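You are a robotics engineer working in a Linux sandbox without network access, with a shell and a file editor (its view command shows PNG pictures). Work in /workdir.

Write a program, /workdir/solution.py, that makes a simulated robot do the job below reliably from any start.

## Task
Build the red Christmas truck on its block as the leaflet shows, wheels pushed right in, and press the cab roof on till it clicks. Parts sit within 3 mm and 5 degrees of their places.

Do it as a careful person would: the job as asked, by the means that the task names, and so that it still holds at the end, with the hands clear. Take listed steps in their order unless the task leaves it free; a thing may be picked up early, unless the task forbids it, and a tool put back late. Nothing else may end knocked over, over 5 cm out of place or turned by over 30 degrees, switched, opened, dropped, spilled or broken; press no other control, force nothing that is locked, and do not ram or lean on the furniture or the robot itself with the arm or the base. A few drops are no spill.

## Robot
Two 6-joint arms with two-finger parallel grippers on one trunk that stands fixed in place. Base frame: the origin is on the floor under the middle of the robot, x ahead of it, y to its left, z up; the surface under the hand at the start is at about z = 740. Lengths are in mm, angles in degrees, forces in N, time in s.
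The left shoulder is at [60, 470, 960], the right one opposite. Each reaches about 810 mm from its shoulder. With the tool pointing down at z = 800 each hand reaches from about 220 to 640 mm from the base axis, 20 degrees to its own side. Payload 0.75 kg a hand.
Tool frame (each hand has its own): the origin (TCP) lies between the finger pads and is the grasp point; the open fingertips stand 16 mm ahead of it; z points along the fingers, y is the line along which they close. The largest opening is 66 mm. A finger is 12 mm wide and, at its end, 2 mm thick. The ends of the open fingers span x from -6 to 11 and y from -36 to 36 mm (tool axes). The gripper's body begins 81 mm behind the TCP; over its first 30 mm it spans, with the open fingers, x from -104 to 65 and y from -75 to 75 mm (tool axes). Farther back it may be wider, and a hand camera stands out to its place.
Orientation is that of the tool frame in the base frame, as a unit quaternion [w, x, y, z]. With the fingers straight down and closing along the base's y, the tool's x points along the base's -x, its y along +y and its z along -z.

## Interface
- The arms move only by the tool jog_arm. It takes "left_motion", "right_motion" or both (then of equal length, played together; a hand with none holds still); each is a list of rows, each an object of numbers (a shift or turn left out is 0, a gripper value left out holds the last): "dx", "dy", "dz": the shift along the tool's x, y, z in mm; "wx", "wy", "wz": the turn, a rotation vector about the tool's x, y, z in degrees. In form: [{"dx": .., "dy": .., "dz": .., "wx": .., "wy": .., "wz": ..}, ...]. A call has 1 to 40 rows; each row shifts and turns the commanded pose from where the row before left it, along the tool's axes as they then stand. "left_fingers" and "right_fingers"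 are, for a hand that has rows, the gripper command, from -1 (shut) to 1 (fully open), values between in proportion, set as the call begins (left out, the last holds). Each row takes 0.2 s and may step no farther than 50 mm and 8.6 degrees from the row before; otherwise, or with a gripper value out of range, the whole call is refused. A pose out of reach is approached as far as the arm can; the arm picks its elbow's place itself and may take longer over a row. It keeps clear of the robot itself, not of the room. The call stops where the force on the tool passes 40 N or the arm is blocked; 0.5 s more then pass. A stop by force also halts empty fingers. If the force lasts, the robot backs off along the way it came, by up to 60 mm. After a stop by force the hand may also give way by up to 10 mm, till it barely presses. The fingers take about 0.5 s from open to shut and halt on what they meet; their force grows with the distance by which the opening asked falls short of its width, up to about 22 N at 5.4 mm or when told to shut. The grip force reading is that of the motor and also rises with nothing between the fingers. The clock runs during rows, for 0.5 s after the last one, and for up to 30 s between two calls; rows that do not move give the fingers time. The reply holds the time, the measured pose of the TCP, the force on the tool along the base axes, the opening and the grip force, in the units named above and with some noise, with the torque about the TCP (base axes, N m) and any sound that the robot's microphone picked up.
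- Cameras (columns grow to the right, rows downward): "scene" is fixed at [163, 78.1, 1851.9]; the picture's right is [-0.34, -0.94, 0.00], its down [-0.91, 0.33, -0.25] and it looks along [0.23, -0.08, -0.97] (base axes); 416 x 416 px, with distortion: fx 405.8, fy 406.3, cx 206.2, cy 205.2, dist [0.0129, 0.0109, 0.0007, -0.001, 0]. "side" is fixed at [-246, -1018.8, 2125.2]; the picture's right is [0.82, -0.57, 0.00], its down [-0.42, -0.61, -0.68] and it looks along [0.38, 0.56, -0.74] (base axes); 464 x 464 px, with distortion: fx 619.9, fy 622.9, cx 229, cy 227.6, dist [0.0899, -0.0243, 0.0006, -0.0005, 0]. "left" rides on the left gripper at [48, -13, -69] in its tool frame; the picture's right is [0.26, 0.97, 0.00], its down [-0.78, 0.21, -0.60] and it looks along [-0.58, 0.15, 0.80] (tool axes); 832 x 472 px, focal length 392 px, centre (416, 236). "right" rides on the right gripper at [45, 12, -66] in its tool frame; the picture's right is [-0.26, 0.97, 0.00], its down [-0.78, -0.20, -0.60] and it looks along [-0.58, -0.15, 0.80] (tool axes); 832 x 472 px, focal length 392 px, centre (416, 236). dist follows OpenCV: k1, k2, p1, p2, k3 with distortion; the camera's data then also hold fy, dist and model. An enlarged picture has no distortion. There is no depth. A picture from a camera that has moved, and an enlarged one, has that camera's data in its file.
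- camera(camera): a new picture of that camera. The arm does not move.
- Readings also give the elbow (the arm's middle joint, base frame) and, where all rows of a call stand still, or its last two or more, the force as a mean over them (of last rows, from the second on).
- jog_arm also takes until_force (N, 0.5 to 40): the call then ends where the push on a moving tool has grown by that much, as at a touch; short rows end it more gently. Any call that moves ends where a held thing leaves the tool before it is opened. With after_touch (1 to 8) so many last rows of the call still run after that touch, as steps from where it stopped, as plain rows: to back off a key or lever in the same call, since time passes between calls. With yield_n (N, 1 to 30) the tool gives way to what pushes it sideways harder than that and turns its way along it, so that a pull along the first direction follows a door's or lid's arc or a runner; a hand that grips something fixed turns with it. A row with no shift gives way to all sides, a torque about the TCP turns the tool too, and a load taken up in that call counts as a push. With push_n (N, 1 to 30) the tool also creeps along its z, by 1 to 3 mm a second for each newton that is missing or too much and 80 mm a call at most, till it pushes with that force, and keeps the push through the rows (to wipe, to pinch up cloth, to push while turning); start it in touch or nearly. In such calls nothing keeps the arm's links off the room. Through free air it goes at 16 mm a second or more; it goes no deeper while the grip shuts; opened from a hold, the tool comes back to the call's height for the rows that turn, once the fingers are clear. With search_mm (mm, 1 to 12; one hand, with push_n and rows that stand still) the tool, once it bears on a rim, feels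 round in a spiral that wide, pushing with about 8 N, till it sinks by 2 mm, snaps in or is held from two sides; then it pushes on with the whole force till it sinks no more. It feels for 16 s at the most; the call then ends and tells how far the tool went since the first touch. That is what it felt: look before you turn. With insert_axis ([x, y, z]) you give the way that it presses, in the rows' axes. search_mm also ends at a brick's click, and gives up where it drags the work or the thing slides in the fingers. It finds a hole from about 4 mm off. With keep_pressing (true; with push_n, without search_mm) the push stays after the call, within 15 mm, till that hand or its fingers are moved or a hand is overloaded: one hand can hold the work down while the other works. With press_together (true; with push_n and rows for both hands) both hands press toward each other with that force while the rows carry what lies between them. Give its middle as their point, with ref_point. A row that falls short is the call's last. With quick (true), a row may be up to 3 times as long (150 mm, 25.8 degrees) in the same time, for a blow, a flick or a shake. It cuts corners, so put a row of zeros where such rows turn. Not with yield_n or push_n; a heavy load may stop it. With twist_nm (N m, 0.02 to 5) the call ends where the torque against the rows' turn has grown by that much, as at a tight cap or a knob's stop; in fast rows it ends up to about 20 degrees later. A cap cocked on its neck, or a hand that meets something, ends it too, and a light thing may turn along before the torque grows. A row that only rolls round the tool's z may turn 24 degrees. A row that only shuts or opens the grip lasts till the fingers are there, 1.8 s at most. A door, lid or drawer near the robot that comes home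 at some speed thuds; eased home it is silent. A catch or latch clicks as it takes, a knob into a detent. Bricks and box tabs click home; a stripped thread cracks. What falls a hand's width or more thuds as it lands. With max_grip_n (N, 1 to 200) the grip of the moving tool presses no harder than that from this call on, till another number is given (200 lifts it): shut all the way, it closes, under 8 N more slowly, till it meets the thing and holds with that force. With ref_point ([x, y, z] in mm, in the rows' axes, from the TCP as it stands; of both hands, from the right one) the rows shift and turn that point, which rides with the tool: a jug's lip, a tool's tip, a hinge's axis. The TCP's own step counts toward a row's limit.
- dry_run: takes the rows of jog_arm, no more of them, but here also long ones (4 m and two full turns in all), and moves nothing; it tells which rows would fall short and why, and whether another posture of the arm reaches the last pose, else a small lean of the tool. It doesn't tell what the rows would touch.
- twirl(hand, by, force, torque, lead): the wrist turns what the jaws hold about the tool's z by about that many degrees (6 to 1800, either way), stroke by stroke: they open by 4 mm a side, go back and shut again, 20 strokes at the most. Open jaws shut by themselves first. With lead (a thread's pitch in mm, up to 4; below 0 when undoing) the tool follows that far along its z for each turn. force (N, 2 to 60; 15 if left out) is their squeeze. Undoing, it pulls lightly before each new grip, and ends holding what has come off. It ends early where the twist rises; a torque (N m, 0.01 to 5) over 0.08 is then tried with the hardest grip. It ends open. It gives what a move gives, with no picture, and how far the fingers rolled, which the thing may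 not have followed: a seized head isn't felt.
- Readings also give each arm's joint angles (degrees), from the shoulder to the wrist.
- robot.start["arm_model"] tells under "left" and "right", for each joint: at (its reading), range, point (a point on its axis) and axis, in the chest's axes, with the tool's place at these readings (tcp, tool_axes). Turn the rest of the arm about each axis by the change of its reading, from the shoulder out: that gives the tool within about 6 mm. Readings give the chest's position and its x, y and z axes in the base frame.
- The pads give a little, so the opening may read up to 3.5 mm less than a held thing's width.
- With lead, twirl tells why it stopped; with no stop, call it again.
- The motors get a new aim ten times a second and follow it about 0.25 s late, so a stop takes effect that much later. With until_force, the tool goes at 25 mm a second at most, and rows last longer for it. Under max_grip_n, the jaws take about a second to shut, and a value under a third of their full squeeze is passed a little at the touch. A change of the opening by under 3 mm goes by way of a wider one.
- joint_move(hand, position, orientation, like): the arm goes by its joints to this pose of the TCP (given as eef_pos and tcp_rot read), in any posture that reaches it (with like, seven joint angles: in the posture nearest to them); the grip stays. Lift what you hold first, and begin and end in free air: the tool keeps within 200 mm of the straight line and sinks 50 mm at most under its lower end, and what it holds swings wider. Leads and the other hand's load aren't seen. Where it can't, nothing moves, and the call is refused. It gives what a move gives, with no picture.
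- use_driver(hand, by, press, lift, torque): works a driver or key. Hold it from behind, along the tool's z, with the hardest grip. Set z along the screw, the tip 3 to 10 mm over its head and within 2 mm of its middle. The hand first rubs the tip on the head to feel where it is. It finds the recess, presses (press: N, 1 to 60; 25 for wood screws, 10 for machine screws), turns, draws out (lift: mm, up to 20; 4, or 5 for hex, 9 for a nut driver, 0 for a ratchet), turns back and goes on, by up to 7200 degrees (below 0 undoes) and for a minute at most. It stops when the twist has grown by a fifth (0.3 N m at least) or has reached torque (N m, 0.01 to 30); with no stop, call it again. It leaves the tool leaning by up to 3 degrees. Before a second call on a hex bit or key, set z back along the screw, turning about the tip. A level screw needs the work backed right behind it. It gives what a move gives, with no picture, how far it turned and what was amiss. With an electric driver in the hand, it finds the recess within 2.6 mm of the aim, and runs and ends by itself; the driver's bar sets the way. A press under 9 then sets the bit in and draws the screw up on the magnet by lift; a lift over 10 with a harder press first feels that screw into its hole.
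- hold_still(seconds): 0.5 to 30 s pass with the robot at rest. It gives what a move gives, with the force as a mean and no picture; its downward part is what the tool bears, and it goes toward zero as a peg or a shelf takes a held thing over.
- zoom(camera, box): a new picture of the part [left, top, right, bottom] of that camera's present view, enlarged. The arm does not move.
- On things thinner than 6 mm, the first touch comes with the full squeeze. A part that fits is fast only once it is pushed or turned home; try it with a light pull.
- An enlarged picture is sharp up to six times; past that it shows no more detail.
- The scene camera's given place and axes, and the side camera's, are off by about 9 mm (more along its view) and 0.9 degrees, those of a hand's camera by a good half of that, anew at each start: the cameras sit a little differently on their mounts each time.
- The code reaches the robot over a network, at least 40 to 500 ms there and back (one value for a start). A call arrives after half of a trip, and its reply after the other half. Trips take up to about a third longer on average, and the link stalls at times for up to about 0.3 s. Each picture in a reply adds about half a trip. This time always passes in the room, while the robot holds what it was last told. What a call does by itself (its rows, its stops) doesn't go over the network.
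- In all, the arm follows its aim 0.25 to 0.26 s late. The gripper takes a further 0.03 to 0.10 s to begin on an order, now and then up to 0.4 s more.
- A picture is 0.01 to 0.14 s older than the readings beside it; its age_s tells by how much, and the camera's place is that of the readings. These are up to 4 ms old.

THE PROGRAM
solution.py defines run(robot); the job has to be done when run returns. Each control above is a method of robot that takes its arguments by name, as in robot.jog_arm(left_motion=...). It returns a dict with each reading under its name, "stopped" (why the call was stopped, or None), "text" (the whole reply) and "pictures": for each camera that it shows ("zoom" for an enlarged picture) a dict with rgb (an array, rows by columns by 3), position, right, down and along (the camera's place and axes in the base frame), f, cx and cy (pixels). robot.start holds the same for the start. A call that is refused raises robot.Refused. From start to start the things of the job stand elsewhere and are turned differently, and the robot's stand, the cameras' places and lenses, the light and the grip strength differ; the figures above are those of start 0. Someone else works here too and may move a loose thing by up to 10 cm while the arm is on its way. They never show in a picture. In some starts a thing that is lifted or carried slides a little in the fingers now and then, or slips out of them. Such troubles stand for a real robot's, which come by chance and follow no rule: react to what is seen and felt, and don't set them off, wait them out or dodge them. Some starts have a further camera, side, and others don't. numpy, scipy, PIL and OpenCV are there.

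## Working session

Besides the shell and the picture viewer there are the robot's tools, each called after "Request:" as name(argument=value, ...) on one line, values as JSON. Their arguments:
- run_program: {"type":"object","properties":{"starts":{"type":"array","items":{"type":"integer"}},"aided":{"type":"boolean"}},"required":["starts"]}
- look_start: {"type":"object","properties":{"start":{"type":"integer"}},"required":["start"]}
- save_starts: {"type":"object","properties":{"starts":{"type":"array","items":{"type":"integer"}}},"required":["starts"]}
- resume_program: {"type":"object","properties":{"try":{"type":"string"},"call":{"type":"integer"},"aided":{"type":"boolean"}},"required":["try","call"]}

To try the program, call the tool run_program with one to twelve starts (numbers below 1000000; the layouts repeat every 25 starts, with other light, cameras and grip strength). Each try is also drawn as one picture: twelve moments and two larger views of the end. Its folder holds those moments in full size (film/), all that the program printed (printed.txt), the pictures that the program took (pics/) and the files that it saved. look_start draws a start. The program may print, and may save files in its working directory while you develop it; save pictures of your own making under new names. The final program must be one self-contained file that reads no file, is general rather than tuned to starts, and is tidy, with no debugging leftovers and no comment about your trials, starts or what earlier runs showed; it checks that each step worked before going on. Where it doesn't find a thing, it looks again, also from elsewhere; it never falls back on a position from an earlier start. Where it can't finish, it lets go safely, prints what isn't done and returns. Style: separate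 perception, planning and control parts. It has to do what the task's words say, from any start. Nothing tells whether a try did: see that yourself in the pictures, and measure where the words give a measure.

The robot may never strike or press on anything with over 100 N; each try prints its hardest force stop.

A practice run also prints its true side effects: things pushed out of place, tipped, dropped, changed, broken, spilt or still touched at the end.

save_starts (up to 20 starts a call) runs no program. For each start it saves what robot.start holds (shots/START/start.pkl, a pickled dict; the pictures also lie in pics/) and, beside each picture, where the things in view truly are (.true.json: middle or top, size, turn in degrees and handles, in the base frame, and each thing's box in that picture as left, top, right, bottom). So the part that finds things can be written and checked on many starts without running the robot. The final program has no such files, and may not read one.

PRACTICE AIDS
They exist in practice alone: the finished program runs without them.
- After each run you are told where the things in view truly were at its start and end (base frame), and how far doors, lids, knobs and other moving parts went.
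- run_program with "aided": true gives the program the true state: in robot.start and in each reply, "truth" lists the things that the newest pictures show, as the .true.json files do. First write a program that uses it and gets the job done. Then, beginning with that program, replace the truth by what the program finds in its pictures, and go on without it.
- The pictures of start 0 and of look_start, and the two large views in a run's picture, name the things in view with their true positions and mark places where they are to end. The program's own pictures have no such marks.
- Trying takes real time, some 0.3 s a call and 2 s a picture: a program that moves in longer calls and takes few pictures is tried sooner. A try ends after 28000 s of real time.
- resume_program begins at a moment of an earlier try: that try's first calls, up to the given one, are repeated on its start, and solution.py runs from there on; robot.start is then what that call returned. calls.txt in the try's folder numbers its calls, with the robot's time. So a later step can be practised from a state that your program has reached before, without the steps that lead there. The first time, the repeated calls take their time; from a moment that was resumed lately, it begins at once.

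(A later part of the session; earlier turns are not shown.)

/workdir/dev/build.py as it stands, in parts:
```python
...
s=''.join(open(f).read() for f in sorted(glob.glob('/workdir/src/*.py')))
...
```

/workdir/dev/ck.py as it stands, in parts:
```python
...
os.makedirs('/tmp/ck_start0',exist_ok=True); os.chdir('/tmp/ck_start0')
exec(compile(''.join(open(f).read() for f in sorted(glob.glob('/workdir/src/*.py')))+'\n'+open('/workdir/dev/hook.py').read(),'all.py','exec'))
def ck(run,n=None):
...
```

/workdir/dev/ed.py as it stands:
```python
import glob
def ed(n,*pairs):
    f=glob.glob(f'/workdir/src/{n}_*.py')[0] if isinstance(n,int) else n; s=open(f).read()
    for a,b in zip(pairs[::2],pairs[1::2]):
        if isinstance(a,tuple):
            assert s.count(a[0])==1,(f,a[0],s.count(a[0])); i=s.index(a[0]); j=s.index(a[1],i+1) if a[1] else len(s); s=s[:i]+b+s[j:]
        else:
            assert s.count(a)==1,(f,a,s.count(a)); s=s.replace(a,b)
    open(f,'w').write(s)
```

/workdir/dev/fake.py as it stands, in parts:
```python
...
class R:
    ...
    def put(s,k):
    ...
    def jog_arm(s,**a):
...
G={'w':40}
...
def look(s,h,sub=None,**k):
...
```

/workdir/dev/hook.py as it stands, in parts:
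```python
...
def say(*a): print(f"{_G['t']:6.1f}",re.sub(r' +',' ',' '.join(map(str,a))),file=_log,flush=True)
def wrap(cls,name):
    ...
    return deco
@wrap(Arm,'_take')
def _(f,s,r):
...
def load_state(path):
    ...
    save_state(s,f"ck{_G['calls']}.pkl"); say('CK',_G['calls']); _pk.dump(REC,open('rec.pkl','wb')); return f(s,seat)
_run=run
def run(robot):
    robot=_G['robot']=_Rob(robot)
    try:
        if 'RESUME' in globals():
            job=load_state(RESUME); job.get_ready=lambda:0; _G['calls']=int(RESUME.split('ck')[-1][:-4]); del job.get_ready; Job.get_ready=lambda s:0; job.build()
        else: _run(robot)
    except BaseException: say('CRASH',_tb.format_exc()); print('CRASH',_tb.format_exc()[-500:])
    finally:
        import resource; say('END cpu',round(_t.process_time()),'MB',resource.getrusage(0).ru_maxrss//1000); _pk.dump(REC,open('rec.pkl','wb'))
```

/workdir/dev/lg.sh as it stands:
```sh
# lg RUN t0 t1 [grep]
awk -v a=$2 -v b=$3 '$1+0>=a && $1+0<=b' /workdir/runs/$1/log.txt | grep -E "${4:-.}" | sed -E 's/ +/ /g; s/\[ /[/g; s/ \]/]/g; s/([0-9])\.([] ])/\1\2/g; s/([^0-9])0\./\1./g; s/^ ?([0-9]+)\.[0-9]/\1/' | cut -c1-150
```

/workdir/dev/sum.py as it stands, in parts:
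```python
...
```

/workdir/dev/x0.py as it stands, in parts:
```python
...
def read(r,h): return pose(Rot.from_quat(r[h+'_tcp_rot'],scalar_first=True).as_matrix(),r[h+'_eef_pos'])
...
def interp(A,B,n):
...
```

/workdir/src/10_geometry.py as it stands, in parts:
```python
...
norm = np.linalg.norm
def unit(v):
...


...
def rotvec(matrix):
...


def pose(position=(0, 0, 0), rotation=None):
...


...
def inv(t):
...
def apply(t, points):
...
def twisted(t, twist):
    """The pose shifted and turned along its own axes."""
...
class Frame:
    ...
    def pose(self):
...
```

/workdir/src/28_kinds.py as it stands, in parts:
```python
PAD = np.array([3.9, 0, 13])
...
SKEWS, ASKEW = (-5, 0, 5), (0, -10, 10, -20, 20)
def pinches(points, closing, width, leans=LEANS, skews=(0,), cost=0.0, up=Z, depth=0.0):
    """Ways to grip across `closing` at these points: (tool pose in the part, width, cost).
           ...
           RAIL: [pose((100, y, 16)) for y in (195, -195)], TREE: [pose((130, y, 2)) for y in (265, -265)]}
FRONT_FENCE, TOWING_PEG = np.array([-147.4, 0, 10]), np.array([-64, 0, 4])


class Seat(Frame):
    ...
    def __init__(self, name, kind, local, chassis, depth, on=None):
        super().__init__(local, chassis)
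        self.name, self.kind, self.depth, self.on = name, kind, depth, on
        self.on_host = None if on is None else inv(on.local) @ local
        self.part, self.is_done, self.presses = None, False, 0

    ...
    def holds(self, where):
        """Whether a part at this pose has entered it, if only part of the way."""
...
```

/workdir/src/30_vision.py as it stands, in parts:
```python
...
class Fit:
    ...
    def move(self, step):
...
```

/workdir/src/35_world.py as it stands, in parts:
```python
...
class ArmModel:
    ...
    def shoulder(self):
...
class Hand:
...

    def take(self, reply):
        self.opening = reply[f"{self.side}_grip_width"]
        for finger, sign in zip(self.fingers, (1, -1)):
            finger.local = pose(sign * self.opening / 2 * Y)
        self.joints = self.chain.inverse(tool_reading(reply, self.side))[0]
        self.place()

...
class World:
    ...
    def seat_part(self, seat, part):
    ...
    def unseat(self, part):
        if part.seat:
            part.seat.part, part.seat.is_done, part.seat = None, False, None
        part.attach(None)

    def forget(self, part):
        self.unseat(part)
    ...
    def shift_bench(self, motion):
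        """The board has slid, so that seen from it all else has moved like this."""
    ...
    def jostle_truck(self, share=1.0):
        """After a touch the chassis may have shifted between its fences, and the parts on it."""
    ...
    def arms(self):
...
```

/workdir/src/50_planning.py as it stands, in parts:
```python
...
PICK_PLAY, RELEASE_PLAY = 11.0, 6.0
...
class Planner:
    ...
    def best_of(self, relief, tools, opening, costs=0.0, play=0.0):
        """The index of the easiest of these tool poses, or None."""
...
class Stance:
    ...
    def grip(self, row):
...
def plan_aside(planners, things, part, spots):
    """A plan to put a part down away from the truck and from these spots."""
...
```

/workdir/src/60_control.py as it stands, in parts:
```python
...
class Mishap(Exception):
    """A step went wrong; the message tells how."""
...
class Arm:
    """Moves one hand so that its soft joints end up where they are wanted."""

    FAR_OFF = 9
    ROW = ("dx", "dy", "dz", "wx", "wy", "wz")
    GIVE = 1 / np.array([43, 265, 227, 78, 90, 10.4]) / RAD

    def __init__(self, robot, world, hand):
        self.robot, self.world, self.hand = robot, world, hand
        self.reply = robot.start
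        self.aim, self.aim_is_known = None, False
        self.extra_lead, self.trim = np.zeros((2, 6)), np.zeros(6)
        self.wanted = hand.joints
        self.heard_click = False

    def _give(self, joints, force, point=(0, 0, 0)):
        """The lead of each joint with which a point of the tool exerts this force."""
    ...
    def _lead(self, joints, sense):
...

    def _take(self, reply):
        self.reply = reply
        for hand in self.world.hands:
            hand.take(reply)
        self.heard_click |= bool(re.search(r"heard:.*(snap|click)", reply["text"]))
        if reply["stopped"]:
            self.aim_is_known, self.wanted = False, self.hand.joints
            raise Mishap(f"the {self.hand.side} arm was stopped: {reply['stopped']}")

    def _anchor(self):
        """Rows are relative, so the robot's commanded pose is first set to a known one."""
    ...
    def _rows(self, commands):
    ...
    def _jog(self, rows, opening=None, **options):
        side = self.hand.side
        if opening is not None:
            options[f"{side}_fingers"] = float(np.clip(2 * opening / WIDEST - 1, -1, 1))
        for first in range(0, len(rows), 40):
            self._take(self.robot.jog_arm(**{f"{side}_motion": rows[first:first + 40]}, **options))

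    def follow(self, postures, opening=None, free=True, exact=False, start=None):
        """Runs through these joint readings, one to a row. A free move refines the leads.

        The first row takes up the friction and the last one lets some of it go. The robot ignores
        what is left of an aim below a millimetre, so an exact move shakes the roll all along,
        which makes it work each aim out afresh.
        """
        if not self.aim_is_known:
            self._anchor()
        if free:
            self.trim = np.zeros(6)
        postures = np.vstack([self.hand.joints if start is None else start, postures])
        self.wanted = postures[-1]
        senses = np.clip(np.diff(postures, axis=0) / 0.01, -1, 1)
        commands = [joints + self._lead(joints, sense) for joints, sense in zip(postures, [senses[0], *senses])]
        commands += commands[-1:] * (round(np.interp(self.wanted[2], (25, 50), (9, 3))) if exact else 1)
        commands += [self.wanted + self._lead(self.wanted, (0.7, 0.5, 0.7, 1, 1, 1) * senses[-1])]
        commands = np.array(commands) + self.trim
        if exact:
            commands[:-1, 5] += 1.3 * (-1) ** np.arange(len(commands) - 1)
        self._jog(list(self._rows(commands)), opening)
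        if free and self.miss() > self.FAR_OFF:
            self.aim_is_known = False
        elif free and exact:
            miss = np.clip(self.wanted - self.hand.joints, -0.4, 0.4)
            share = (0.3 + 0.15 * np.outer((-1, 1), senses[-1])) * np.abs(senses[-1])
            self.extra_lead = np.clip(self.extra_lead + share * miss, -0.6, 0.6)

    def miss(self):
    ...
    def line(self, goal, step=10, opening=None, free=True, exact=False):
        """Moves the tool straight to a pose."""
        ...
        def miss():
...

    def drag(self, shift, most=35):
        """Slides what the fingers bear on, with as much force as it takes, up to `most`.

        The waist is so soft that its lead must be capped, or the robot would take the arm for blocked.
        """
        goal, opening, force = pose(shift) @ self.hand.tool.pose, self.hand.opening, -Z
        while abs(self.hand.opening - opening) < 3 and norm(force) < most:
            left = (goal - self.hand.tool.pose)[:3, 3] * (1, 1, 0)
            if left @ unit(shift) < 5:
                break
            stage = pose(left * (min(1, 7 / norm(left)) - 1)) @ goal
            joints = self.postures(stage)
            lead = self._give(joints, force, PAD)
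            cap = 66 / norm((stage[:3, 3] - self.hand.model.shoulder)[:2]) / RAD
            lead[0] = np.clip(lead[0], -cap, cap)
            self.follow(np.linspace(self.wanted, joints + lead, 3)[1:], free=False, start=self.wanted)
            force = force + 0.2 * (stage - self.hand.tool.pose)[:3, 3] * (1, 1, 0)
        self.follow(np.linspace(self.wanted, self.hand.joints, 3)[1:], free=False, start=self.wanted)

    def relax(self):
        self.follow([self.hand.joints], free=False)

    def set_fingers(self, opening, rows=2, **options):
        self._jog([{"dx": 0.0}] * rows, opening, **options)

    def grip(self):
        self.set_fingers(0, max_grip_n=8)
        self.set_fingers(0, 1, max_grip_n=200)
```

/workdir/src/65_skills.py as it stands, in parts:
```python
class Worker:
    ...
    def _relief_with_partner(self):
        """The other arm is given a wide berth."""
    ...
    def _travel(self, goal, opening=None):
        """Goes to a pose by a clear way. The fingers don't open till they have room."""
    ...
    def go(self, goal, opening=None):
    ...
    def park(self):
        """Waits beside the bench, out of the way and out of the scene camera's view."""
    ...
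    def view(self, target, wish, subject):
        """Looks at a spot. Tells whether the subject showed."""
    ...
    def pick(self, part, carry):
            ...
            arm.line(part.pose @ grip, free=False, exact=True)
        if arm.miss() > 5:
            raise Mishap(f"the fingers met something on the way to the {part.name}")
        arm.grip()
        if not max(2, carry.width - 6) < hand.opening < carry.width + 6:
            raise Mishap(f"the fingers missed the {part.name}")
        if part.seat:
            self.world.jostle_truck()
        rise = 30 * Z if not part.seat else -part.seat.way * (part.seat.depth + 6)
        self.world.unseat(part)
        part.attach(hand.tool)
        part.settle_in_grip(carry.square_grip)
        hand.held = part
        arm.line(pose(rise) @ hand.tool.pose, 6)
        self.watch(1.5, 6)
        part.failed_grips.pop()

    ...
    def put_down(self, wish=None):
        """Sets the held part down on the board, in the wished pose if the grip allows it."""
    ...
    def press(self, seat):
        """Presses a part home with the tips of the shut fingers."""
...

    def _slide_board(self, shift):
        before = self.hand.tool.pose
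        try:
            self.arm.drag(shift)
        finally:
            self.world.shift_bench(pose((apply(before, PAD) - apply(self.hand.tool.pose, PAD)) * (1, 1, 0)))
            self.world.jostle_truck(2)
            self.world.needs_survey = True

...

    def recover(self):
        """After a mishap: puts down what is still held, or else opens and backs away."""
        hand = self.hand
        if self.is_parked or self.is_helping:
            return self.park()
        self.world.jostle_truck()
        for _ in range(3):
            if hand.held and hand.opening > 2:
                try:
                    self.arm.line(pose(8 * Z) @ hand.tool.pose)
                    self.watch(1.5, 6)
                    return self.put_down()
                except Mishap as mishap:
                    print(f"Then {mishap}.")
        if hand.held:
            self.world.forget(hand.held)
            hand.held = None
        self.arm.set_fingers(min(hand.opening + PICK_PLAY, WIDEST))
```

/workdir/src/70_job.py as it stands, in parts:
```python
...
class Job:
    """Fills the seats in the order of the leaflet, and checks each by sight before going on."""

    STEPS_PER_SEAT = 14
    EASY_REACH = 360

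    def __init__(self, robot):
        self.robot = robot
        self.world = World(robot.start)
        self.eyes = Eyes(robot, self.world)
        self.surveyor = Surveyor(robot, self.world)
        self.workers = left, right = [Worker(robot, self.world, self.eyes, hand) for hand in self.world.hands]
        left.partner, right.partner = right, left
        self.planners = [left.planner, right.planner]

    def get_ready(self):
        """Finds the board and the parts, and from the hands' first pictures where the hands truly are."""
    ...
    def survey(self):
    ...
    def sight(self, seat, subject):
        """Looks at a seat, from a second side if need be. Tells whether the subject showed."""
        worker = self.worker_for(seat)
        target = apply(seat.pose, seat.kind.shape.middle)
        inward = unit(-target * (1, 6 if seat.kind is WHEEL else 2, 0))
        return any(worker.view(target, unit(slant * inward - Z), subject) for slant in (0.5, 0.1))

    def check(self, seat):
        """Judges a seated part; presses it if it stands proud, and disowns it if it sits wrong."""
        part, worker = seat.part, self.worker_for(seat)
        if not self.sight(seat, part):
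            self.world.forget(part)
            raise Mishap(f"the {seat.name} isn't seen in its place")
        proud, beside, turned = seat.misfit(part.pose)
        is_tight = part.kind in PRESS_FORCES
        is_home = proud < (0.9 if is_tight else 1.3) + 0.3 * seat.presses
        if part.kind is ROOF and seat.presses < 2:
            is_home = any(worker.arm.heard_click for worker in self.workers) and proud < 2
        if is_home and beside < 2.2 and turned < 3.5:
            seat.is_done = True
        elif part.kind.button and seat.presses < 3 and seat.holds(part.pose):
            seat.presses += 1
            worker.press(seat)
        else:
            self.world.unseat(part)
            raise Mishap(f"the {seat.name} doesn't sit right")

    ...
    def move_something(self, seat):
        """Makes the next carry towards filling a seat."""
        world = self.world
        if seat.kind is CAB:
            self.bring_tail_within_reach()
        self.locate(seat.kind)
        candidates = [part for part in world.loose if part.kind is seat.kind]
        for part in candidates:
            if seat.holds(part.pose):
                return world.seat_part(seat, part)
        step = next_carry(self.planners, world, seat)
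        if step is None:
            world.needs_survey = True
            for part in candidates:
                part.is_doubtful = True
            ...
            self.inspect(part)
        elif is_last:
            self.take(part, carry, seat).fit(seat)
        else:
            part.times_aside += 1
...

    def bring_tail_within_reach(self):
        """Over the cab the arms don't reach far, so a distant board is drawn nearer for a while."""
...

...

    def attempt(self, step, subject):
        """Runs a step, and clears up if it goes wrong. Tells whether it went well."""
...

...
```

View /tmp/a.png

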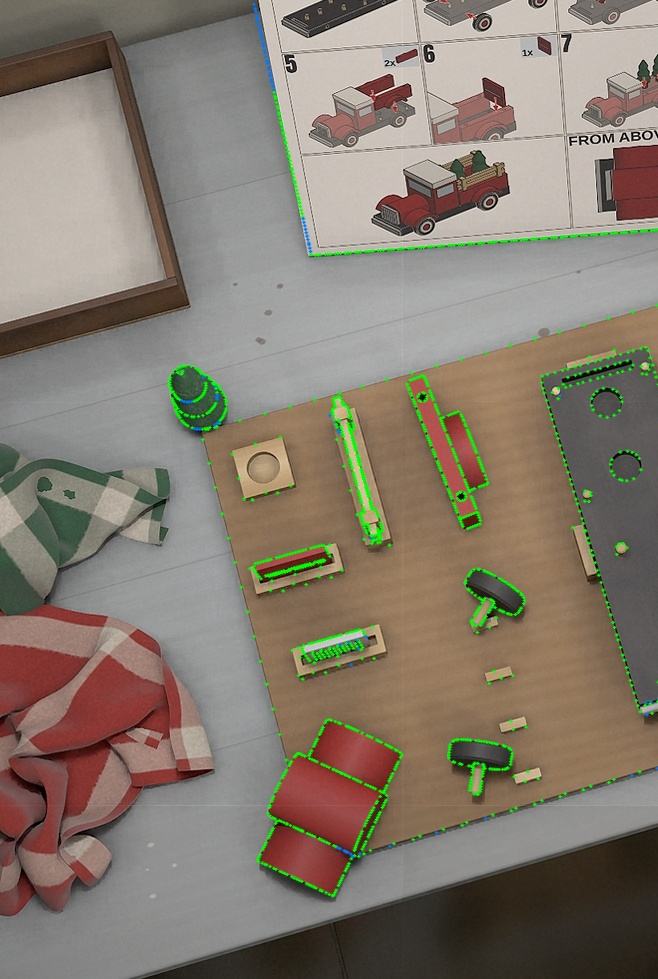

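```bash
cd /workdir && python - <<'E'
exec(open('/workdir/dev/ed.py').read())
ed(28,'FRONT_FENCE, TOWING_PEG = np.array([-147.4, 0, 10]), np.array([-64, 0, 4])\n',
'CHOCKS, CHOCK_WIDTH = np.array([(x, 135, 4.6) for x in (-155, -115, -75, -35)]), 6.7\n',
'self.part, self.is_done, self.presses = None, False, 0','self.part, self.is_done, self.presses, self.rejections = None, False, 0, 0')
ed(60,('    def _take(self, reply):','        self.reply = reply'),'    def take(self, reply):\n',
'self._take(self.robot.jog_arm','self.take(self.robot.jog_arm',
('    def follow(self, postures','        if free and self.miss() > self.FAR_OFF:'),
'''    def rows_through(self, postures, exact=False, start=None):
        """The rows that run through these joint readings, one to a row.

        The first row takes up the friction and the last one lets some of it go. The robot ignores
        what is left of an aim below a millimetre, so an exact move shakes the roll all along,
        which makes it work each aim out afresh.
        """
        if not self.aim_is_known:
            self._anchor()
        postures = np.vstack([self.hand.joints if start is None else start, postures])
        self.wanted = postures[-1]
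        senses = np.clip(np.diff(postures, axis=0) / 0.01, -1, 1)
        commands = [joints + self._lead(joints, sense) for joints, sense in zip(postures, [senses[0], *senses])]
        commands += commands[-1:] * (round(np.interp(self.wanted[2], (25, 50), (9, 3))) if exact else 1)
        commands += [self.wanted + self._lead(self.wanted, (0.7, 0.5, 0.7, 1, 1, 1) * senses[-1])]
        commands = np.array(commands) + self.trim
        if exact:
            commands[:-1, 5] += 1.3 * (-1) ** np.arange(len(commands) - 1)
        return list(self._rows(commands))

    def follow(self, postures, opening=None, free=True, exact=False, start=None):
        """Runs through these joint readings. A free move refines the leads."""
        if free:
            self.trim = np.zeros(6)
        self._jog(self.rows_through(postures, exact, start), opening)
''',
('    def drag(self, shift, most=35):','    def relax(self):'),
'''    def bearing(self, tool, force):
        """The posture to ask for, so that the pads exert this force at this pose."""
        joints = self.postures(tool)
        return joints + self._give(joints, force, PAD)

''',
'self._jog([{"dx": 0.0}] * rows, opening, **options)','self._jog([self.STILL] * rows, opening, **options)',
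'    ROW = ("dx", "dy", "dz", "wx", "wy", "wz")\n','    ROW, STILL = ("dx", "dy", "dz", "wx", "wy", "wz"), {"dx": 0.0}\n',
'''        self.set_fingers(0, 1, max_grip_n=200)
''','''        self.set_fingers(0, 1, max_grip_n=200)


def drag(arms, shift, force):
    """Both arms slide what they hold between them, each with about this force, in one even move."""
    count = int(np.clip(norm(shift) / 2.5, 4, 28))
    run = np.r_[0, 0, 0, (1 - np.cos(np.linspace(0.3, np.pi, count))) / 2, 1, 1, 1]
    effort = np.r_[0.3, 0.6, np.ones(count + 2), 0.5, 0]
    motions = {f"{arm.hand.side}_motion": arm.rows_through(
        [arm.bearing(pose(far * shift) @ arm.hand.tool.pose, hard * force) for far, hard in zip(run, effort)])
        for arm in arms}
    longest = max(map(len, motions.values()))
    reply = arms[0].robot.jog_arm(**{name: rows + [Arm.STILL] * (longest - len(rows))
                                     for name, rows in motions.items()})
    try:
        arms[0].take(reply)
    finally:
        arms[1].take(reply)
''')
ed(65,('    def _slide_board(self, shift):','    def recover(self):'),
'''    def hold_board(self):
        """Takes hold of the board by one of the wheel chocks on this arm's side."""
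        hand, opening = self.hand, CHOCK_WIDTH + PICK_PLAY
        tools, _, costs = map(np.array, zip(*pinches(CHOCKS * (1, hand.sign, 1), X, CHOCK_WIDTH,
                                                     (-20, -10, 0, 10, 20), SKEWS)))
        best = self.planner.best_of(self._relief_with_partner(), tools, opening, costs)
        if best is None:
            raise Mishap("there is no room to take hold of the board")
        self.is_parked, self.is_helping = False, not self.partner.is_parked
        for height in (50, 20):
            self._travel(pose(height * Z) @ tools[best], opening)
            self.eyes.look(hand)
        self.arm.line(pose(10 * Z) @ tools[best], 4, exact=True)
        self.arm.line(tools[best], 4, free=False, exact=True)
        self.arm.grip()
        if abs(hand.opening - CHOCK_WIDTH) > 3.5:
            raise Mishap("the fingers missed the board's chock")

    def release_board(self):
        self.arm.relax()
        self.arm.set_fingers(CHOCK_WIDTH + PICK_PLAY)
        self.arm.line(pose(30 * Z) @ self.hand.tool.pose, 8)

''',
'''        if part.seat:
            self.world.jostle_truck()
        rise = 30 * Z if not part.seat else -part.seat.way * (part.seat.depth + 6)
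        self.world.unseat(part)
''','''        rise = 30 * Z
        for seat in self.world.seats:
            if seat.kind is part.kind and seat.holds(part.pose):
                self.world.jostle_truck()
                rise = -seat.way * (seat.depth + 6)
''')
ed(70,('    def bring_tail_within_reach(self):','    def attempt(self'),
'''    def slide_board(self, shift):
        """Slides the board over the table with both hands."""
        world = self.world
        self.park()
        try:
            for worker in self.workers:
                worker.hold_board()
            before = np.mean([hand.tool.pose[:3, 3] for hand in world.hands], 0)
            try:
                drag([worker.arm for worker in self.workers], shift, self.DRAG_FORCE * unit(shift) - Z)
            finally:
                after = np.mean([hand.tool.pose[:3, 3] for hand in world.hands], 0)
                world.shift_bench(pose((before - after) * (1, 1, 0)))
                world.needs_survey = True
        finally:
            for worker in self.workers:
                if not worker.is_parked:
                    worker.release_board()
        self.survey()

    def clear_board_ends(self):
        """Moves the parts that would fall off the board or be pushed by it when it is drawn nearer."""
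        world, (length, width, _) = self.world, self.world.board.shape.high
        for part in world.loose:
            x, y, _ = part.middle
            is_on_top = apply(part.pose, part.shape.corners)[:, 2].min() > -4
            if (x < -length and abs(y) < width + part.shape.radius) or (x > length - 20 and is_on_top):
                for carry in plan_aside(self.planners, world.things, part, [np.zeros(3)])[1][:part.times_aside < 2]:
                    part.times_aside += 1
                    self.take(part, carry).put_down(carry.goal)

    def bring_tail_within_reach(self):
        """Over the cab the arms don't reach far, so a distant board is drawn nearer for a while."""
        if self.world.needs_survey:
            self.survey()
        while self.draws < 4:
            excess = -np.mean([hand.model.shoulder[0] for hand in self.world.hands]) - self.EASY_REACH
            if excess < 25:
                return
            self.clear_board_ends()
            self.draws += 1
            self.slide_board(-excess * X)

    def put_board_back(self):
        if self.world.needs_survey:
            self.survey()
        way_back = self.world.bench.pose[:3, 3] * (1, 1, 0)
        if norm(way_back) > 15:
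            self.slide_board(way_back)

''',
'    EASY_REACH = 360\n','    EASY_REACH, DRAG_FORCE = 360, 5\n',
'        self.planners = [left.planner, right.planner]\n','        self.planners = [left.planner, right.planner]\n        self.draws = 0\n',
('        if is_home and beside < 2.2 and turned < 3.5:','    def take(self'),
'''        is_snug = is_home and beside < 2.2 and turned < 3.5
        if not is_snug and part.kind.button and seat.presses < 3 and seat.holds(part.pose):
            seat.presses += 1
            worker.press(seat)
        elif proud < 2.7 and beside < 2.8 and turned < 4.6:
            seat.is_done = True
        else:
            seat.rejections += 1
            self.world.unseat(part)
            raise Mishap(f"the {seat.name} doesn't sit right")

''',
'''            if seat.holds(part.pose):
                return world.seat_part(seat, part)
''','''            if seat.holds(part.pose) and seat.rejections < 2:
                return world.seat_part(seat, part)
''',
'''        elif is_last:
''','''        elif is_last:
            seat.rejections = 0
''')
ed('/workdir/dev/hook.py',"@wrap(Arm,'_take')","@wrap(Arm,'take')",
"_run=run\n","""_dr=drag
def drag(arms,shift,force):
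    T=[a.hand.tool.pose for a in arms]
    try: _dr(arms,shift,force)
    finally: say('DRAG',shift,*[((a.hand.tool.pose-t)[:3,3],rotvec(a.hand.tool.pose@inv(t)),a.hand.opening) for a,t in zip(arms,T)])
_run=run
""",
"job=load_state(RESUME);","job=load_state(RESUME); job.draws=getattr(job,'draws',0); [setattr(x,'rejections',getattr(x,'rejections',0)) for x in job.world.seats];")
E
cat dev/fake.py | cut -c1-200; ls runs/027_start57/ck* runs/027_start70/ck* | tr '\n' ' ' | sed 's/runs\/027_//g'; python dev/sum.py 027_start70 027_start72 | cut -c1-200
```

```text
# smoke test: ideal robot, no vision
import sys,os,pickle
S=int(sys.argv[1]); os.makedirs(f'/tmp/fake_start{S}',exist_ok=True); os.chdir(f'/tmp/fake_start{S}')
exec(compile(open('/workdir/solution.py').read(),'/workdir/solution.py','exec'))
class R:
    class Refused(Exception): pass
    def __init__(s):
        s.start=pickle.load(open(f'/workdir/shots/{S}/start.pkl','rb')); s.r=dict(s.start); s.r.update(text='',stopped=None,time=0); s.H={k:Hand(k,s.start,Frame()) for k in('left','right')}; s.cmd={}
    def put(s,k):
        c=s.H[k].chain; q=c.inverse(s.cmd[k])[0]; T=c.forward(q-sag_and_friction(c,q)[0])
        s.r[k+'_eef_pos']=T[:3,3]; s.r[k+'_tcp_rot']=np.roll(Rotation.from_matrix(T[:3,:3]).as_quat(),1); s.r['time']+=.9; return dict(s.r)
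    def joint_move(s,hand,position,orientation,like):
        s.cmd[hand]=pose(position,Rotation.from_quat(np.roll(orientation,-1)).as_matrix()); return s.put(hand)
    def jog_arm(s,**a):
        k='left' if 'left_motion' in a else 'right'
        for r in a[k+'_motion']: s.cmd[k]=twisted(s.cmd[k],np.array([r.get(n,0) for n in Arm.ROW])); s.r['time']+=.2
        if k+'_fingers' in a: s.r[k+'_grip_width']=max((a[k+'_fingers']+1)*33,(8 if any(f.name=='draw_board' for f in _tb.extract_stack()) else G['w']) if 'max_grip_n' in a else 0)
        return s.put(k)
G={'w':40}
_sf=sag_and_friction
def sag_and_friction(c,q): a,b=_sf(c,q); return 0*a,0*b
def look(s,h,sub=None,**k):
    for b in (sub,s.world.chassis):
        if b: b.spread=np.eye(6)*.01
    if getattr(sub,'seat',None): sub.pose=sub.seat.pose
    return True
Arm._give=lambda *a:np.zeros(6)
Arm.push=lambda *a:0
Eyes.look=look
_p=Worker.pick
def pick(s,p,c): G['w']=c.width; _p(s,p,c); G['w']=40
Worker.pick=pick
run(R()); print(os.popen('grep -c . log.txt; grep -E "==|MISHAP|PRESS|END" log.txt | cut -c1-130 | uniq -f1 | head -24').read())
start57/ck104.pkl start57/ck136.pkl start57/ck15.pkl start57/ck153.pkl start57/ck193.pkl start57/ck245.pkl start57/ck255.pkl start57/ck265.pkl start57/ck275.pkl start57/ck285.pkl start57/ck295.pkl start57/ck305.pkl start57/ck315.pkl start57/ck325.pkl start57/ck335.pkl start57/ck345.pkl start57/ck355.pkl start57/ck365.pkl start57/ck74.pkl start70/ck117.pkl start70/ck134.pkl start70/ck16.pkl start70/ck174.pkl start70/ck178.pkl start70/ck195.pkl start70/ck21.pkl start70/ck237.pkl start70/ck308.pkl start70/ck335.pkl start70/ck364.pkl start70/ck395.pkl start70/ck420.pkl start70/ck437.pkl start70/ck468.pkl start70/ck512.pkl start70/ck53.pkl start70/ck539.pkl start70/ck578.pkl start70/ck579.pkl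 start70/ck597.pkl start70/ck615.pkl start70/ck633.pkl start70/ck651.pkl start70/ck669.pkl start70/ck687.pkl start70/ck705.pkl start70/ck72.pkl start70/ck723.pkl start70/ck741.pkl start70/ck759.pkl start70/ck777.pkl start70/ck795.pkl start70/ck88.pkl 027_start70 SURVL1
11 front left wheel ! the wheel lies otherwise than it seemed
50 front left wheel + f[1.7 .9 .8] c[.9 .5 1.1]
115 rear left wheel>rest
160 rear left wheel>rest
196 rear left wheel + f[1 .2 .6] c[.3 .6 1.2]
258 front right wheel(bed side)>rest
292 front right wheel + f[2.6 1 1.3] c[1 .4 1.4] PRESS c[.5 .2 1.3]
378 rear right wheel>rest ! the wheel lies otherwise than it seemed
396 rear right wheel>rest
434 rear right wheel - f[19.7 3.9 .5] + f[-0 .2 .4] c[-0.1 .2 2 ] BENC BENC SURVL63
600 cab + f[.2 .4 .5] c[.5 .3 .5]
671 hood + f[-0 .6 .2] c[-0.2 .7 .3]
732 roof TEXT ['heard: snap'] + f[.4 .6 .6] c[1.1 .3 .7]
790 grille + f[3.6 .4 .6] c[.4 .4 1.8]
866 left bed side + f[-0 .4 .7] c[-0.4 .3 .1]
915 right bed side>rest
956 right bed side f[6.4 1 4 ] + f[1.1 1 4.1] c[0 .3 .1]
1030 tailgate - f[7.7 1.9 .6] + f[2.3 .3 1 ] c[-0.1 .1 .7] INSPL131 INSPL135
1166 rear tree>rest
1208 rear tree - f[9.4 2.6 .7] + f[.8 .5 .9] c[.5 .2 .7]
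1291 front tree(None)>rest ! no tree can be brought to its place BENC SURVL150 INSPL154
1315 front tree(None)>rest ! no tree can be brought to its place BENC SURVL155 INSPL159
1345 front tree(None)>rest ! no tree can be brought to its place BENC SURVL160 INSPL164
1375 front tree(None)>rest ! no tree can be brought to its place BENC SURVL165 INSPL169
1406 front tree(None)>rest ! no tree can be brought to its place BENC SURVL170 INSPL174
1433 front tree(None)>rest ! no tree can be brought to its place BENC SURVL175 INSPL179
1463 front tree(None)>rest ! no tree can be brought to its place BENC SURVL180 INSPL184
1493 front tree(None)>rest ! no tree can be brought to its place BENC SURVL185 INSPL189
1525 front tree(None)>rest ! no tree can be brought to its place BENC SURVL190 INSPL194
1555 front tree(None)>rest ! no tree can be brought to its place BENC SURVL195 INSPL199
1585 front tree(None)>rest ! no tree can be brought to its place BENC SURVL200 INSPL204
1617 front tree(None)>rest ! no tree can be brought to its place BENC SURVL205 INSPL209
1646 front tree(None)>rest ! no tree can be brought to its place BENC SURVL210 INSPL214
1673 front tree(None)>rest ! no tree can be brought to its place BENC SURVL215 TEXT ['stopped in row 5 (left hand): the force on  ! the left arm was stopped: stopped in row 5  BENC BENC SURVL217 END c
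027_start72 SURVL1
12 front left wheel + f[1.1 .9 .3] c[.5 .5 .9]
105 rear left wheel + f[1.3 .5 1.2] c[.6 .5 1.6]
165 front right wheel + f[1 .6 1 ] c[.4 .6 .9]
245 rear right wheel + f[.2 .5 .4] c[.7 .3 2.4]
304 cab + f[.3 .4 .2] c[.4 .1 .2]
371 hood + f[-0.2 .1 .7] c[-0.2 .3 .3] INSPL51
443 roof(None)>rest ! no roof can be brought to its place BENC SURVL52 INSPL56
468 roof(None)>rest ! no roof can be brought to its place BENC SURVL57 INSPL61
492 roof(tree)>rest
526 roof TEXT ['heard: snap'] + f[1.2 .2 1.2] c[.5 .2 1.5]
584 grille + f[4 .1 .5] c[1 .2 .1]
665 left bed side - f[11.1 3.2 .9] + f[.1 .4 1.1] c[-0.4 .2 .1]
739 right bed side f[5.7 1.9 8 ] + f[4.3 2 7 ] c[-0.3 .3 .4]
810 tailgate - f[9.5 2.6 .8] + f[.7 .5 1.2] c[-0.1 .1 .4]
912 rear tree - f[9.6 2.2 .6] - f[10.2 3.8 1.2] + f[1 2.5 2.5] c[1.3 .3 .3] ! the rear tree doesn't sit right c[1.3 .3 .2] ! the rear tree doesn't sit right c[1.4 .4 .2] ! the rear tree doesn't sit ri
1029 front tree + f[1.2 .3 .4] c[1.5 .6 .1] ! the front tree doesn't sit right c[1.8 .7 .2] ! the front tree doesn't sit right c[2.2 .8 .2] ! the front tree doesn't sit right c[2.2 .8 .2] ! the front 
```

```bash
cd /workdir && python - <<'E'
exec(open('/workdir/dev/ed.py').read())
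ed(60,'''        self.wanted = postures[-1]
        senses = np.clip(np.diff(postures, axis=0) / 0.01, -1, 1)
''','''        senses = np.clip(np.diff(postures, axis=0) / 0.01, -1, 1)
        self.wanted, self.sense = postures[-1], senses[-1]
''','(0.7, 0.5, 0.7, 1, 1, 1) * senses[-1])]','(0.7, 0.5, 0.7, 1, 1, 1) * self.sense)]',
'np.outer((-1, 1), senses[-1])) * np.abs(senses[-1])','np.outer((-1, 1), self.sense)) * np.abs(self.sense)',
'        self.wanted = hand.joints\n        self.heard','        self.wanted, self.sense = hand.joints, np.zeros(6)\n        self.heard')
ed(70,'''        return any(worker.view(target, unit(slant * inward - Z), subject) for slant in (0.5, 0.1))''',
'''        if seat.kind is TREE or seat.rejections:
            inward = 2 * unit((target - worker.hand.model.shoulder) * (1, 1, 0))
        return any(worker.view(target, unit(slant * inward - Z), subject) for slant in (0.5, 0.1))''')
ed('/workdir/dev/fake.py',('    def jog_arm','G={'),'''    def jog_arm(s,**a):
      for k in('left','right'):
       if k+'_motion' in a:
        assert len(a[k+'_motion'])<=40
        for r in a[k+'_motion']: s.cmd[k]=twisted(s.cmd[k],np.array([r.get(n,0) for n in Arm.ROW])); s.r['time']+=.2
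        if k+'_fingers' in a: s.r[k+'_grip_width']=max((a[k+'_fingers']+1)*33,(7 if any(f.name=='hold_board' for f in _tb.extract_stack()) else G['w']) if 'max_grip_n' in a else 0)
        o=s.put(k)
      return o
''')
E
python dev/build.py hook truthsurvey && python dev/fake.py 7 2>&1 | tail -n 22 | cut -c1-120 | grep -v "short"; grep -E "DRAG|BENCH" /tmp/fake_start7/log.txt | cut -c1-200; cat dev/build.py; python dev/build.py hook 027_start57/ck193.pkl
```

```text
The truck is built.
154
 195.4 == rear right wheel 0.3s bed side [ 99. -115. 17.] cost 17 r w14 tilt21 gaze16 skew5 spare15 at[ 0. 0. 30.]
 562.9 PRESS roof
1080.9 == right stake rail 0.2s stake rail [ 163. -301. 13.] cost 5 r w6 tilt25 gaze17 skew5 spare15 at[ 0. 0. 24.] shor
1253.2 END cpu 19 MB 183

 362.0 DRAG [-105.1 -0. -0. ] (array([-105.1, -0. , 0. ]), array([-0., -0., 0.]), 7) (array([-105.1, 0. , 0. ]), array([ 0., -0., -0.]), 7)
 362.0 BENCH [105.1 0. -0. ] [0. 0. 0.] [105.1 0. 0. ]
1230.8 DRAG [105.1 0. 0. ] (array([105.1, -0. , -0. ]), array([ 0., 0., -0.]), 7) (array([105.1, -0. , -0. ]), array([-0., 0., 0.]), 7)
1230.8 BENCH [-105.1 0. 0. ] [0. 0. 0.] [-0. 0. 0.]
import sys,glob
s=''.join(open(f).read() for f in sorted(glob.glob('/workdir/src/*.py')))
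for a in sys.argv[1:]: s+='\n'+(f'RESUME="/workdir/runs/{a}"\n' if a.endswith('.pkl') else open(f'/workdir/dev/{a}.py').read())
compile(s,'solution.py','exec'); open('/workdir/solution.py','w').write(s)
```

Request:
resume_program(try="027_start57", call=193)

```text
start 57: the program ran to its end; ended at 1785 s after 524 calls; force stops 0; side effects: none; picture: runs/028_start57/film.png
truly, at the start (base frame, mm): truck wheel middle [382.0, 219.0, 771.0], turned 66.0 degrees; truck wheel middle [500.0, 179.0, 771.0], turned 44.0 degrees; bed side middle [626.0, 171.0, 766.0], turned 5.0 degrees; stake rail middle [625.0, 245.0, 775.0], turned 0.0 degrees; little fir tree middle [715.0, 348.0, 790.0], turned 44.0 degrees; truck wheel middle [356.0, -129.0, 771.0], turned -157.0 degrees; truck wheel middle [470.0, -74.0, 771.0], turned 0.0 degrees; bed side middle [624.0, -65.0, 766.0], turned 101.0 degrees; stake rail middle [688.0, -251.0, 762.0], turned 66.0 degrees; little fir tree middle [576.0, -246.0, 799.0], turned -43.0 degrees; truck hood middle [389.0, 332.0, 768.0], turned 49.0 degrees; truck cab middle [503.0, -195.0, 789.0], turned -2.0 degrees; radiator grille middle [500.0, 295.0, 773.0], turned 0.0 degrees; tailgate middle [570.0, 310.0, 773.0], turned 0.0 degrees; cab roof middle [385.0, -225.0, 756.0], turned -90.0 degrees; cross panel middle [497.0, -765.0, 804.0], turned -90.0 degrees
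truly, at the end (base frame, mm): truck wheel middle [435.0, 86.0, 775.0], turned -179.0 degrees; truck wheel middle [589.0, 92.0, 775.0], turned -177.0 degrees; bed side middle [588.0, 96.0, 802.0], turned -177.0 degrees; stake rail middle [591.0, 18.0, 827.0], turned 3.0 degrees; little fir tree middle [565.0, 52.0, 826.0], turned -69.0 degrees; truck wheel middle [592.0, 15.0, 775.0], turned 1.0 degrees; truck wheel middle [438.0, 8.0, 775.0], turned 3.0 degrees; bed side middle [592.0, 10.0, 802.0], turned 3.0 degrees; stake rail middle [588.0, 88.0, 827.0], turned -177.0 degrees; little fir tree middle [616.0, 54.0, 826.0], turned -90.0 degrees; truck hood middle [437.0, 47.0, 804.0], turned -177.0 degrees; truck cab middle [501.0, 50.0, 825.0], turned -178.0 degrees; radiator grille middle [397.0, 45.0, 797.0], turned 2.0 degrees; tailgate middle [640.0, 56.0, 797.0], turned 2.0 degrees; cab roof middle [501.0, 50.0, 864.0], turned -177.0 degrees; cross panel middle [497.0, -765.0, 804.0], turned -90.0 degrees
At the right stake rail: the stake rail lies otherwise than it seemed.
The truck is built.
```

```bash
cd /workdir && grep -E "DRAG|BENCH|SURVEY|INSPECT" runs/028_start57/log.txt | sed 's/array//g' | cut -c1-330; python dev/sum.py '028*' | cut -c1-220
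```

```text
 584.0 DRAG [-97.8 -0. -0. ] (([-96.4, -0.8, 0.6]), ([-0.1, -0.2, 0.1]), 7.0) (([-95.5, -0.4, 0.7]), ([ 0.1, -0.1, 0.1]), 7.0)
 584.0 BENCH [96. 0.6 -0. ] [0. 0. 0.] [96. 0.6 0. ]
 606.8 BENCH [-0.4 -0.3 0. ] [ 0. 0. -0.2] [95.6 0.1 0. ]
 606.8 SURVEY L10 2s lost ['stake rail? [ 161. -300. 12.] up[0. 0. 1.] 0.81'] new ['stake rail? [ 258. -301. 13.] up[-0. 0. 1.] 0.83'] lacks []
1453.5 INSPECT L96 3s stake rail [101. 194. 26.] up[ 0. -0. 1.] 0.78 -> stake rail [101. 194. 40.] up[ 0. -0. -1.] 0.65
1471.6 INSPECT L100 4s stake rail [ 258. -301. 13.] up[-0. 0. 1.] 0.77 -> stake rail [ 258. -302. 13.] up[-0. 0. 1.] 0.71
1755.8 DRAG [95.6 0.1 0. ] (([90.1, 0.2, -1. ]), ([ 0.4, 0.8, -0.1]), 7.0) (([89.5, 0.4, -0.9]), ([-0.5, 0.4, 0.2]), 7.0)
1755.8 BENCH [-89.8 -0.3 0. ] [0. 0. 0.] [ 5.8 -0.2 0. ]
1778.5 BENCH [ 0.4 -0. 0. ] [ 0. 0. -0.] [ 6.2 -0.2 0. ]
1778.5 SURVEY L132 0s lost [] new [] lacks []
028_start57 c[1.7 1.2 1.2] PRESS c[.3 1.1 1 ] c[.3 1.1 1.4] c[.1 .6 2.1] BENC BENC SURVL10
606 cab + f[.4 .4 .1] c[.3 .2 .3]
693 hood + f[-0 .4 .3] c[-0.2 .5 .3]
762 roof - f[7.5 1.4 .7] TEXT ['heard: snap'] + f[.3 .4 .6] c[.1 .1 1.1]
847 grille + f[3.7 .6 .4] c[1.5 .1 .4] PRESS c[1.1 .1 .2]
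942 left bed side + f[.2 .4 .4] c[-0.2 .2 .2]
1013 right bed side OFF + f[.1 .6 .6] c[-0.3 .3 .4]
1101 tailgate + f[.5 .5 .8] c[-0 .3 .5]
1188 rear tree - f[17.8 2.8 1.4] - f[9 4.7 1 ] - f[9.3 2.8 1 ] + f[.5 .7 .5] c[.6 .5 .3]
1348 front tree - f[10 3.1 .8] + f[1.3 .4 .1] c[.5 .3 .2] INSPL96 INSPL100
1471 left stake rail>rest
1513 left stake rail + f[2.1 .5 .3] c[.3 .3 .4]
1603 right stake rail>rest ! the stake rail lies otherwise than it seeme
1613 right stake rail + f[1.4 .1 .9] c[.3 .6 1 ] BENC BENC SURVL132 END cpu 70 MB 411
```

```bash
cd /workdir; bash dev/lg.sh 028_start57 1188 1345; bash dev/lg.sh 028_start57 1470 1530;  bash dev/lg.sh 028_start57 1013 1060 'OFF|=='
```

```text
1188 L70 view b.84 t.3 c.78/.5 True .77/1.4 [-.3 -.3 -.6 -.4 .1 -.2]
1188 misfit check tailgate [-0 .3 .5]
1188 CK 483
1188 == rear tree .1s tree [51 -296 51] cost 4 r w25 tilt40 gaze10 skew30 spare16 at[2 3 70] short0/0
1200 L71 pick b.78 t.5 c.00/.5 True .68/1.2 [.3 .5 -.1 -.1 .2 -.4]
1203 L72 pick b.79 t.3 c.00/.5 True .72/1.1 [.1 -.2 .3 0 -0 .3]
1212 grip 23.7 [.7 .9 -.9]
1214 L73 watch b.78 t.3 c.00/.5 True .73/1.6 [-.1 -1.5 -.4 -1 -.2 .2]
1220 L74 watch b.79 t.2 c.86/.4 True .69/1.5 [2.6 2.1 -.6 1.7 -2 0]
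1228 creep True [-.6 1.2 5.2]
1228 L75 watch b.82 t.3 c.78/.4 True .65/1.3 [0 .1 -0 0 -0 .5]
1244 land [-.7 .6 5.5 -.9 .9 5.7]
1248 creep False [.7 1.1 12.9]
1251 creep False [1.7 1.1 15.1]
1251 peck False
1251 misfit fit rear tree [17.8 2.8 1.4]
1253 L76 watch b.80 t.4 c.82/.5 True .64/1.3 [2.7 .3 .5 .3 -2.1 -.9]
1270 land [-0 .9 -3.5 0 .9 -3.3]
1274 creep True [2.2 2.6 3.9]
1278 creep True [2.8 3 6.3]
1278 peck False
1278 misfit fit rear tree [9 4.7 1]
1285 L77 view b.84 t.2 c.69/.6 True .60/1.8 [-6.6 -7.2 .3 -5.5 4.8 .3]
1285 L78 watch b.84 t.2 c.69/.5 True .61/1.6 [-.1 0 .2 -.2 0 -.1]
1285 L79 watch b.78 t.3 c.84/.5 
1301 land [-.4 -.8 -3.1 -.6 -.6 -3.1]
1304 creep True [.8 -0 4.1]
1307 creep True [1.3 .7 6.7]
1307 peck False
1307 misfit fit rear tree [9.3 2.8 1]
1309 L80 watch b.82 t.1 c.70/.5 True .65/1.5 [.7 .2 .5 -0 -.2 -.2]
1309 L81 watch b.81 t.7 c.56/.5 
1319 land [1.2 -.8 -.4 1.1 -.6 -.3]
1322 creep True [.7 -.3 1.3]
1325 creep True [-.4 -.3 1.7]
1328 creep True [.7 -.7 2.9]
1328 peck True
1328 L82 watch b.83 t.1 c.67/.6 True .59/1.7 [-.5 1.2 -.8 .7 .2 -.2]
1328 L83 watch b.81 t.1 c.83/.5 
1328 misfit fit rear tree [.5 .7 .5]
1471 L98 inspect b.85 t.5 c.00/.5 
1471 INSPECT L100 4s stake rail [258 -301 13] up[-0 0 1] .77 -> stake rail [258 -302 13] up[-0 0 1] .71
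1471 == left stake rail 1.8s stake rail [258 -302 13] cost 19 r w12 tilt30 gaze10 skew0 spare39 at[-42 0 25]
1485 L101 pick b.73 t.5 c.00/.5 True .70/1.0 [-.1 -.5 -0 -.8 -.2 -0]
1488 L102 pick b.75 t.6 c.00/.5 True .72/.9 [.1 .2 .5 .7 -0 -0]
1496 grip 10.7 [.6 -.6 -.3]
1498 L103 watch b.78 t2.3 c.00/.5 True .69/1.3 [-.1 .3 -.1 .6 0 -.3]
1504 L104 watch b.83 t.2 c.00/.5 True .79/1.2 [.2 .9 .9 1.9 -.6 .3]
1509 creep True [-.7 -.3 1.7]
1513 L105 put_down b.77 t.4 c.00/.5 True .79/1.3 [1.1 .4 -.1 2.4 -2.1 -.2]
1513 CK 607
1513 == left stake rail .8s stake rail [-110 -239 23] cost 11 l w6 tilt40 gaze10 skew0 spare33 at[0 0 24] short7/0
1013 == right bed side .2s bed side [11 -158 17] cost 12 r w14 tilt21 gaze20 skew5 spare8 at[0 0 30] short0/0
1046 OFF 11.274273344678692 [56.9 47 60.9 -10.5 42.3 -151.6] [56.8 46.7 59.7 -10 42.8 -152.2] [-3.2, -5.4, 3.5]
```

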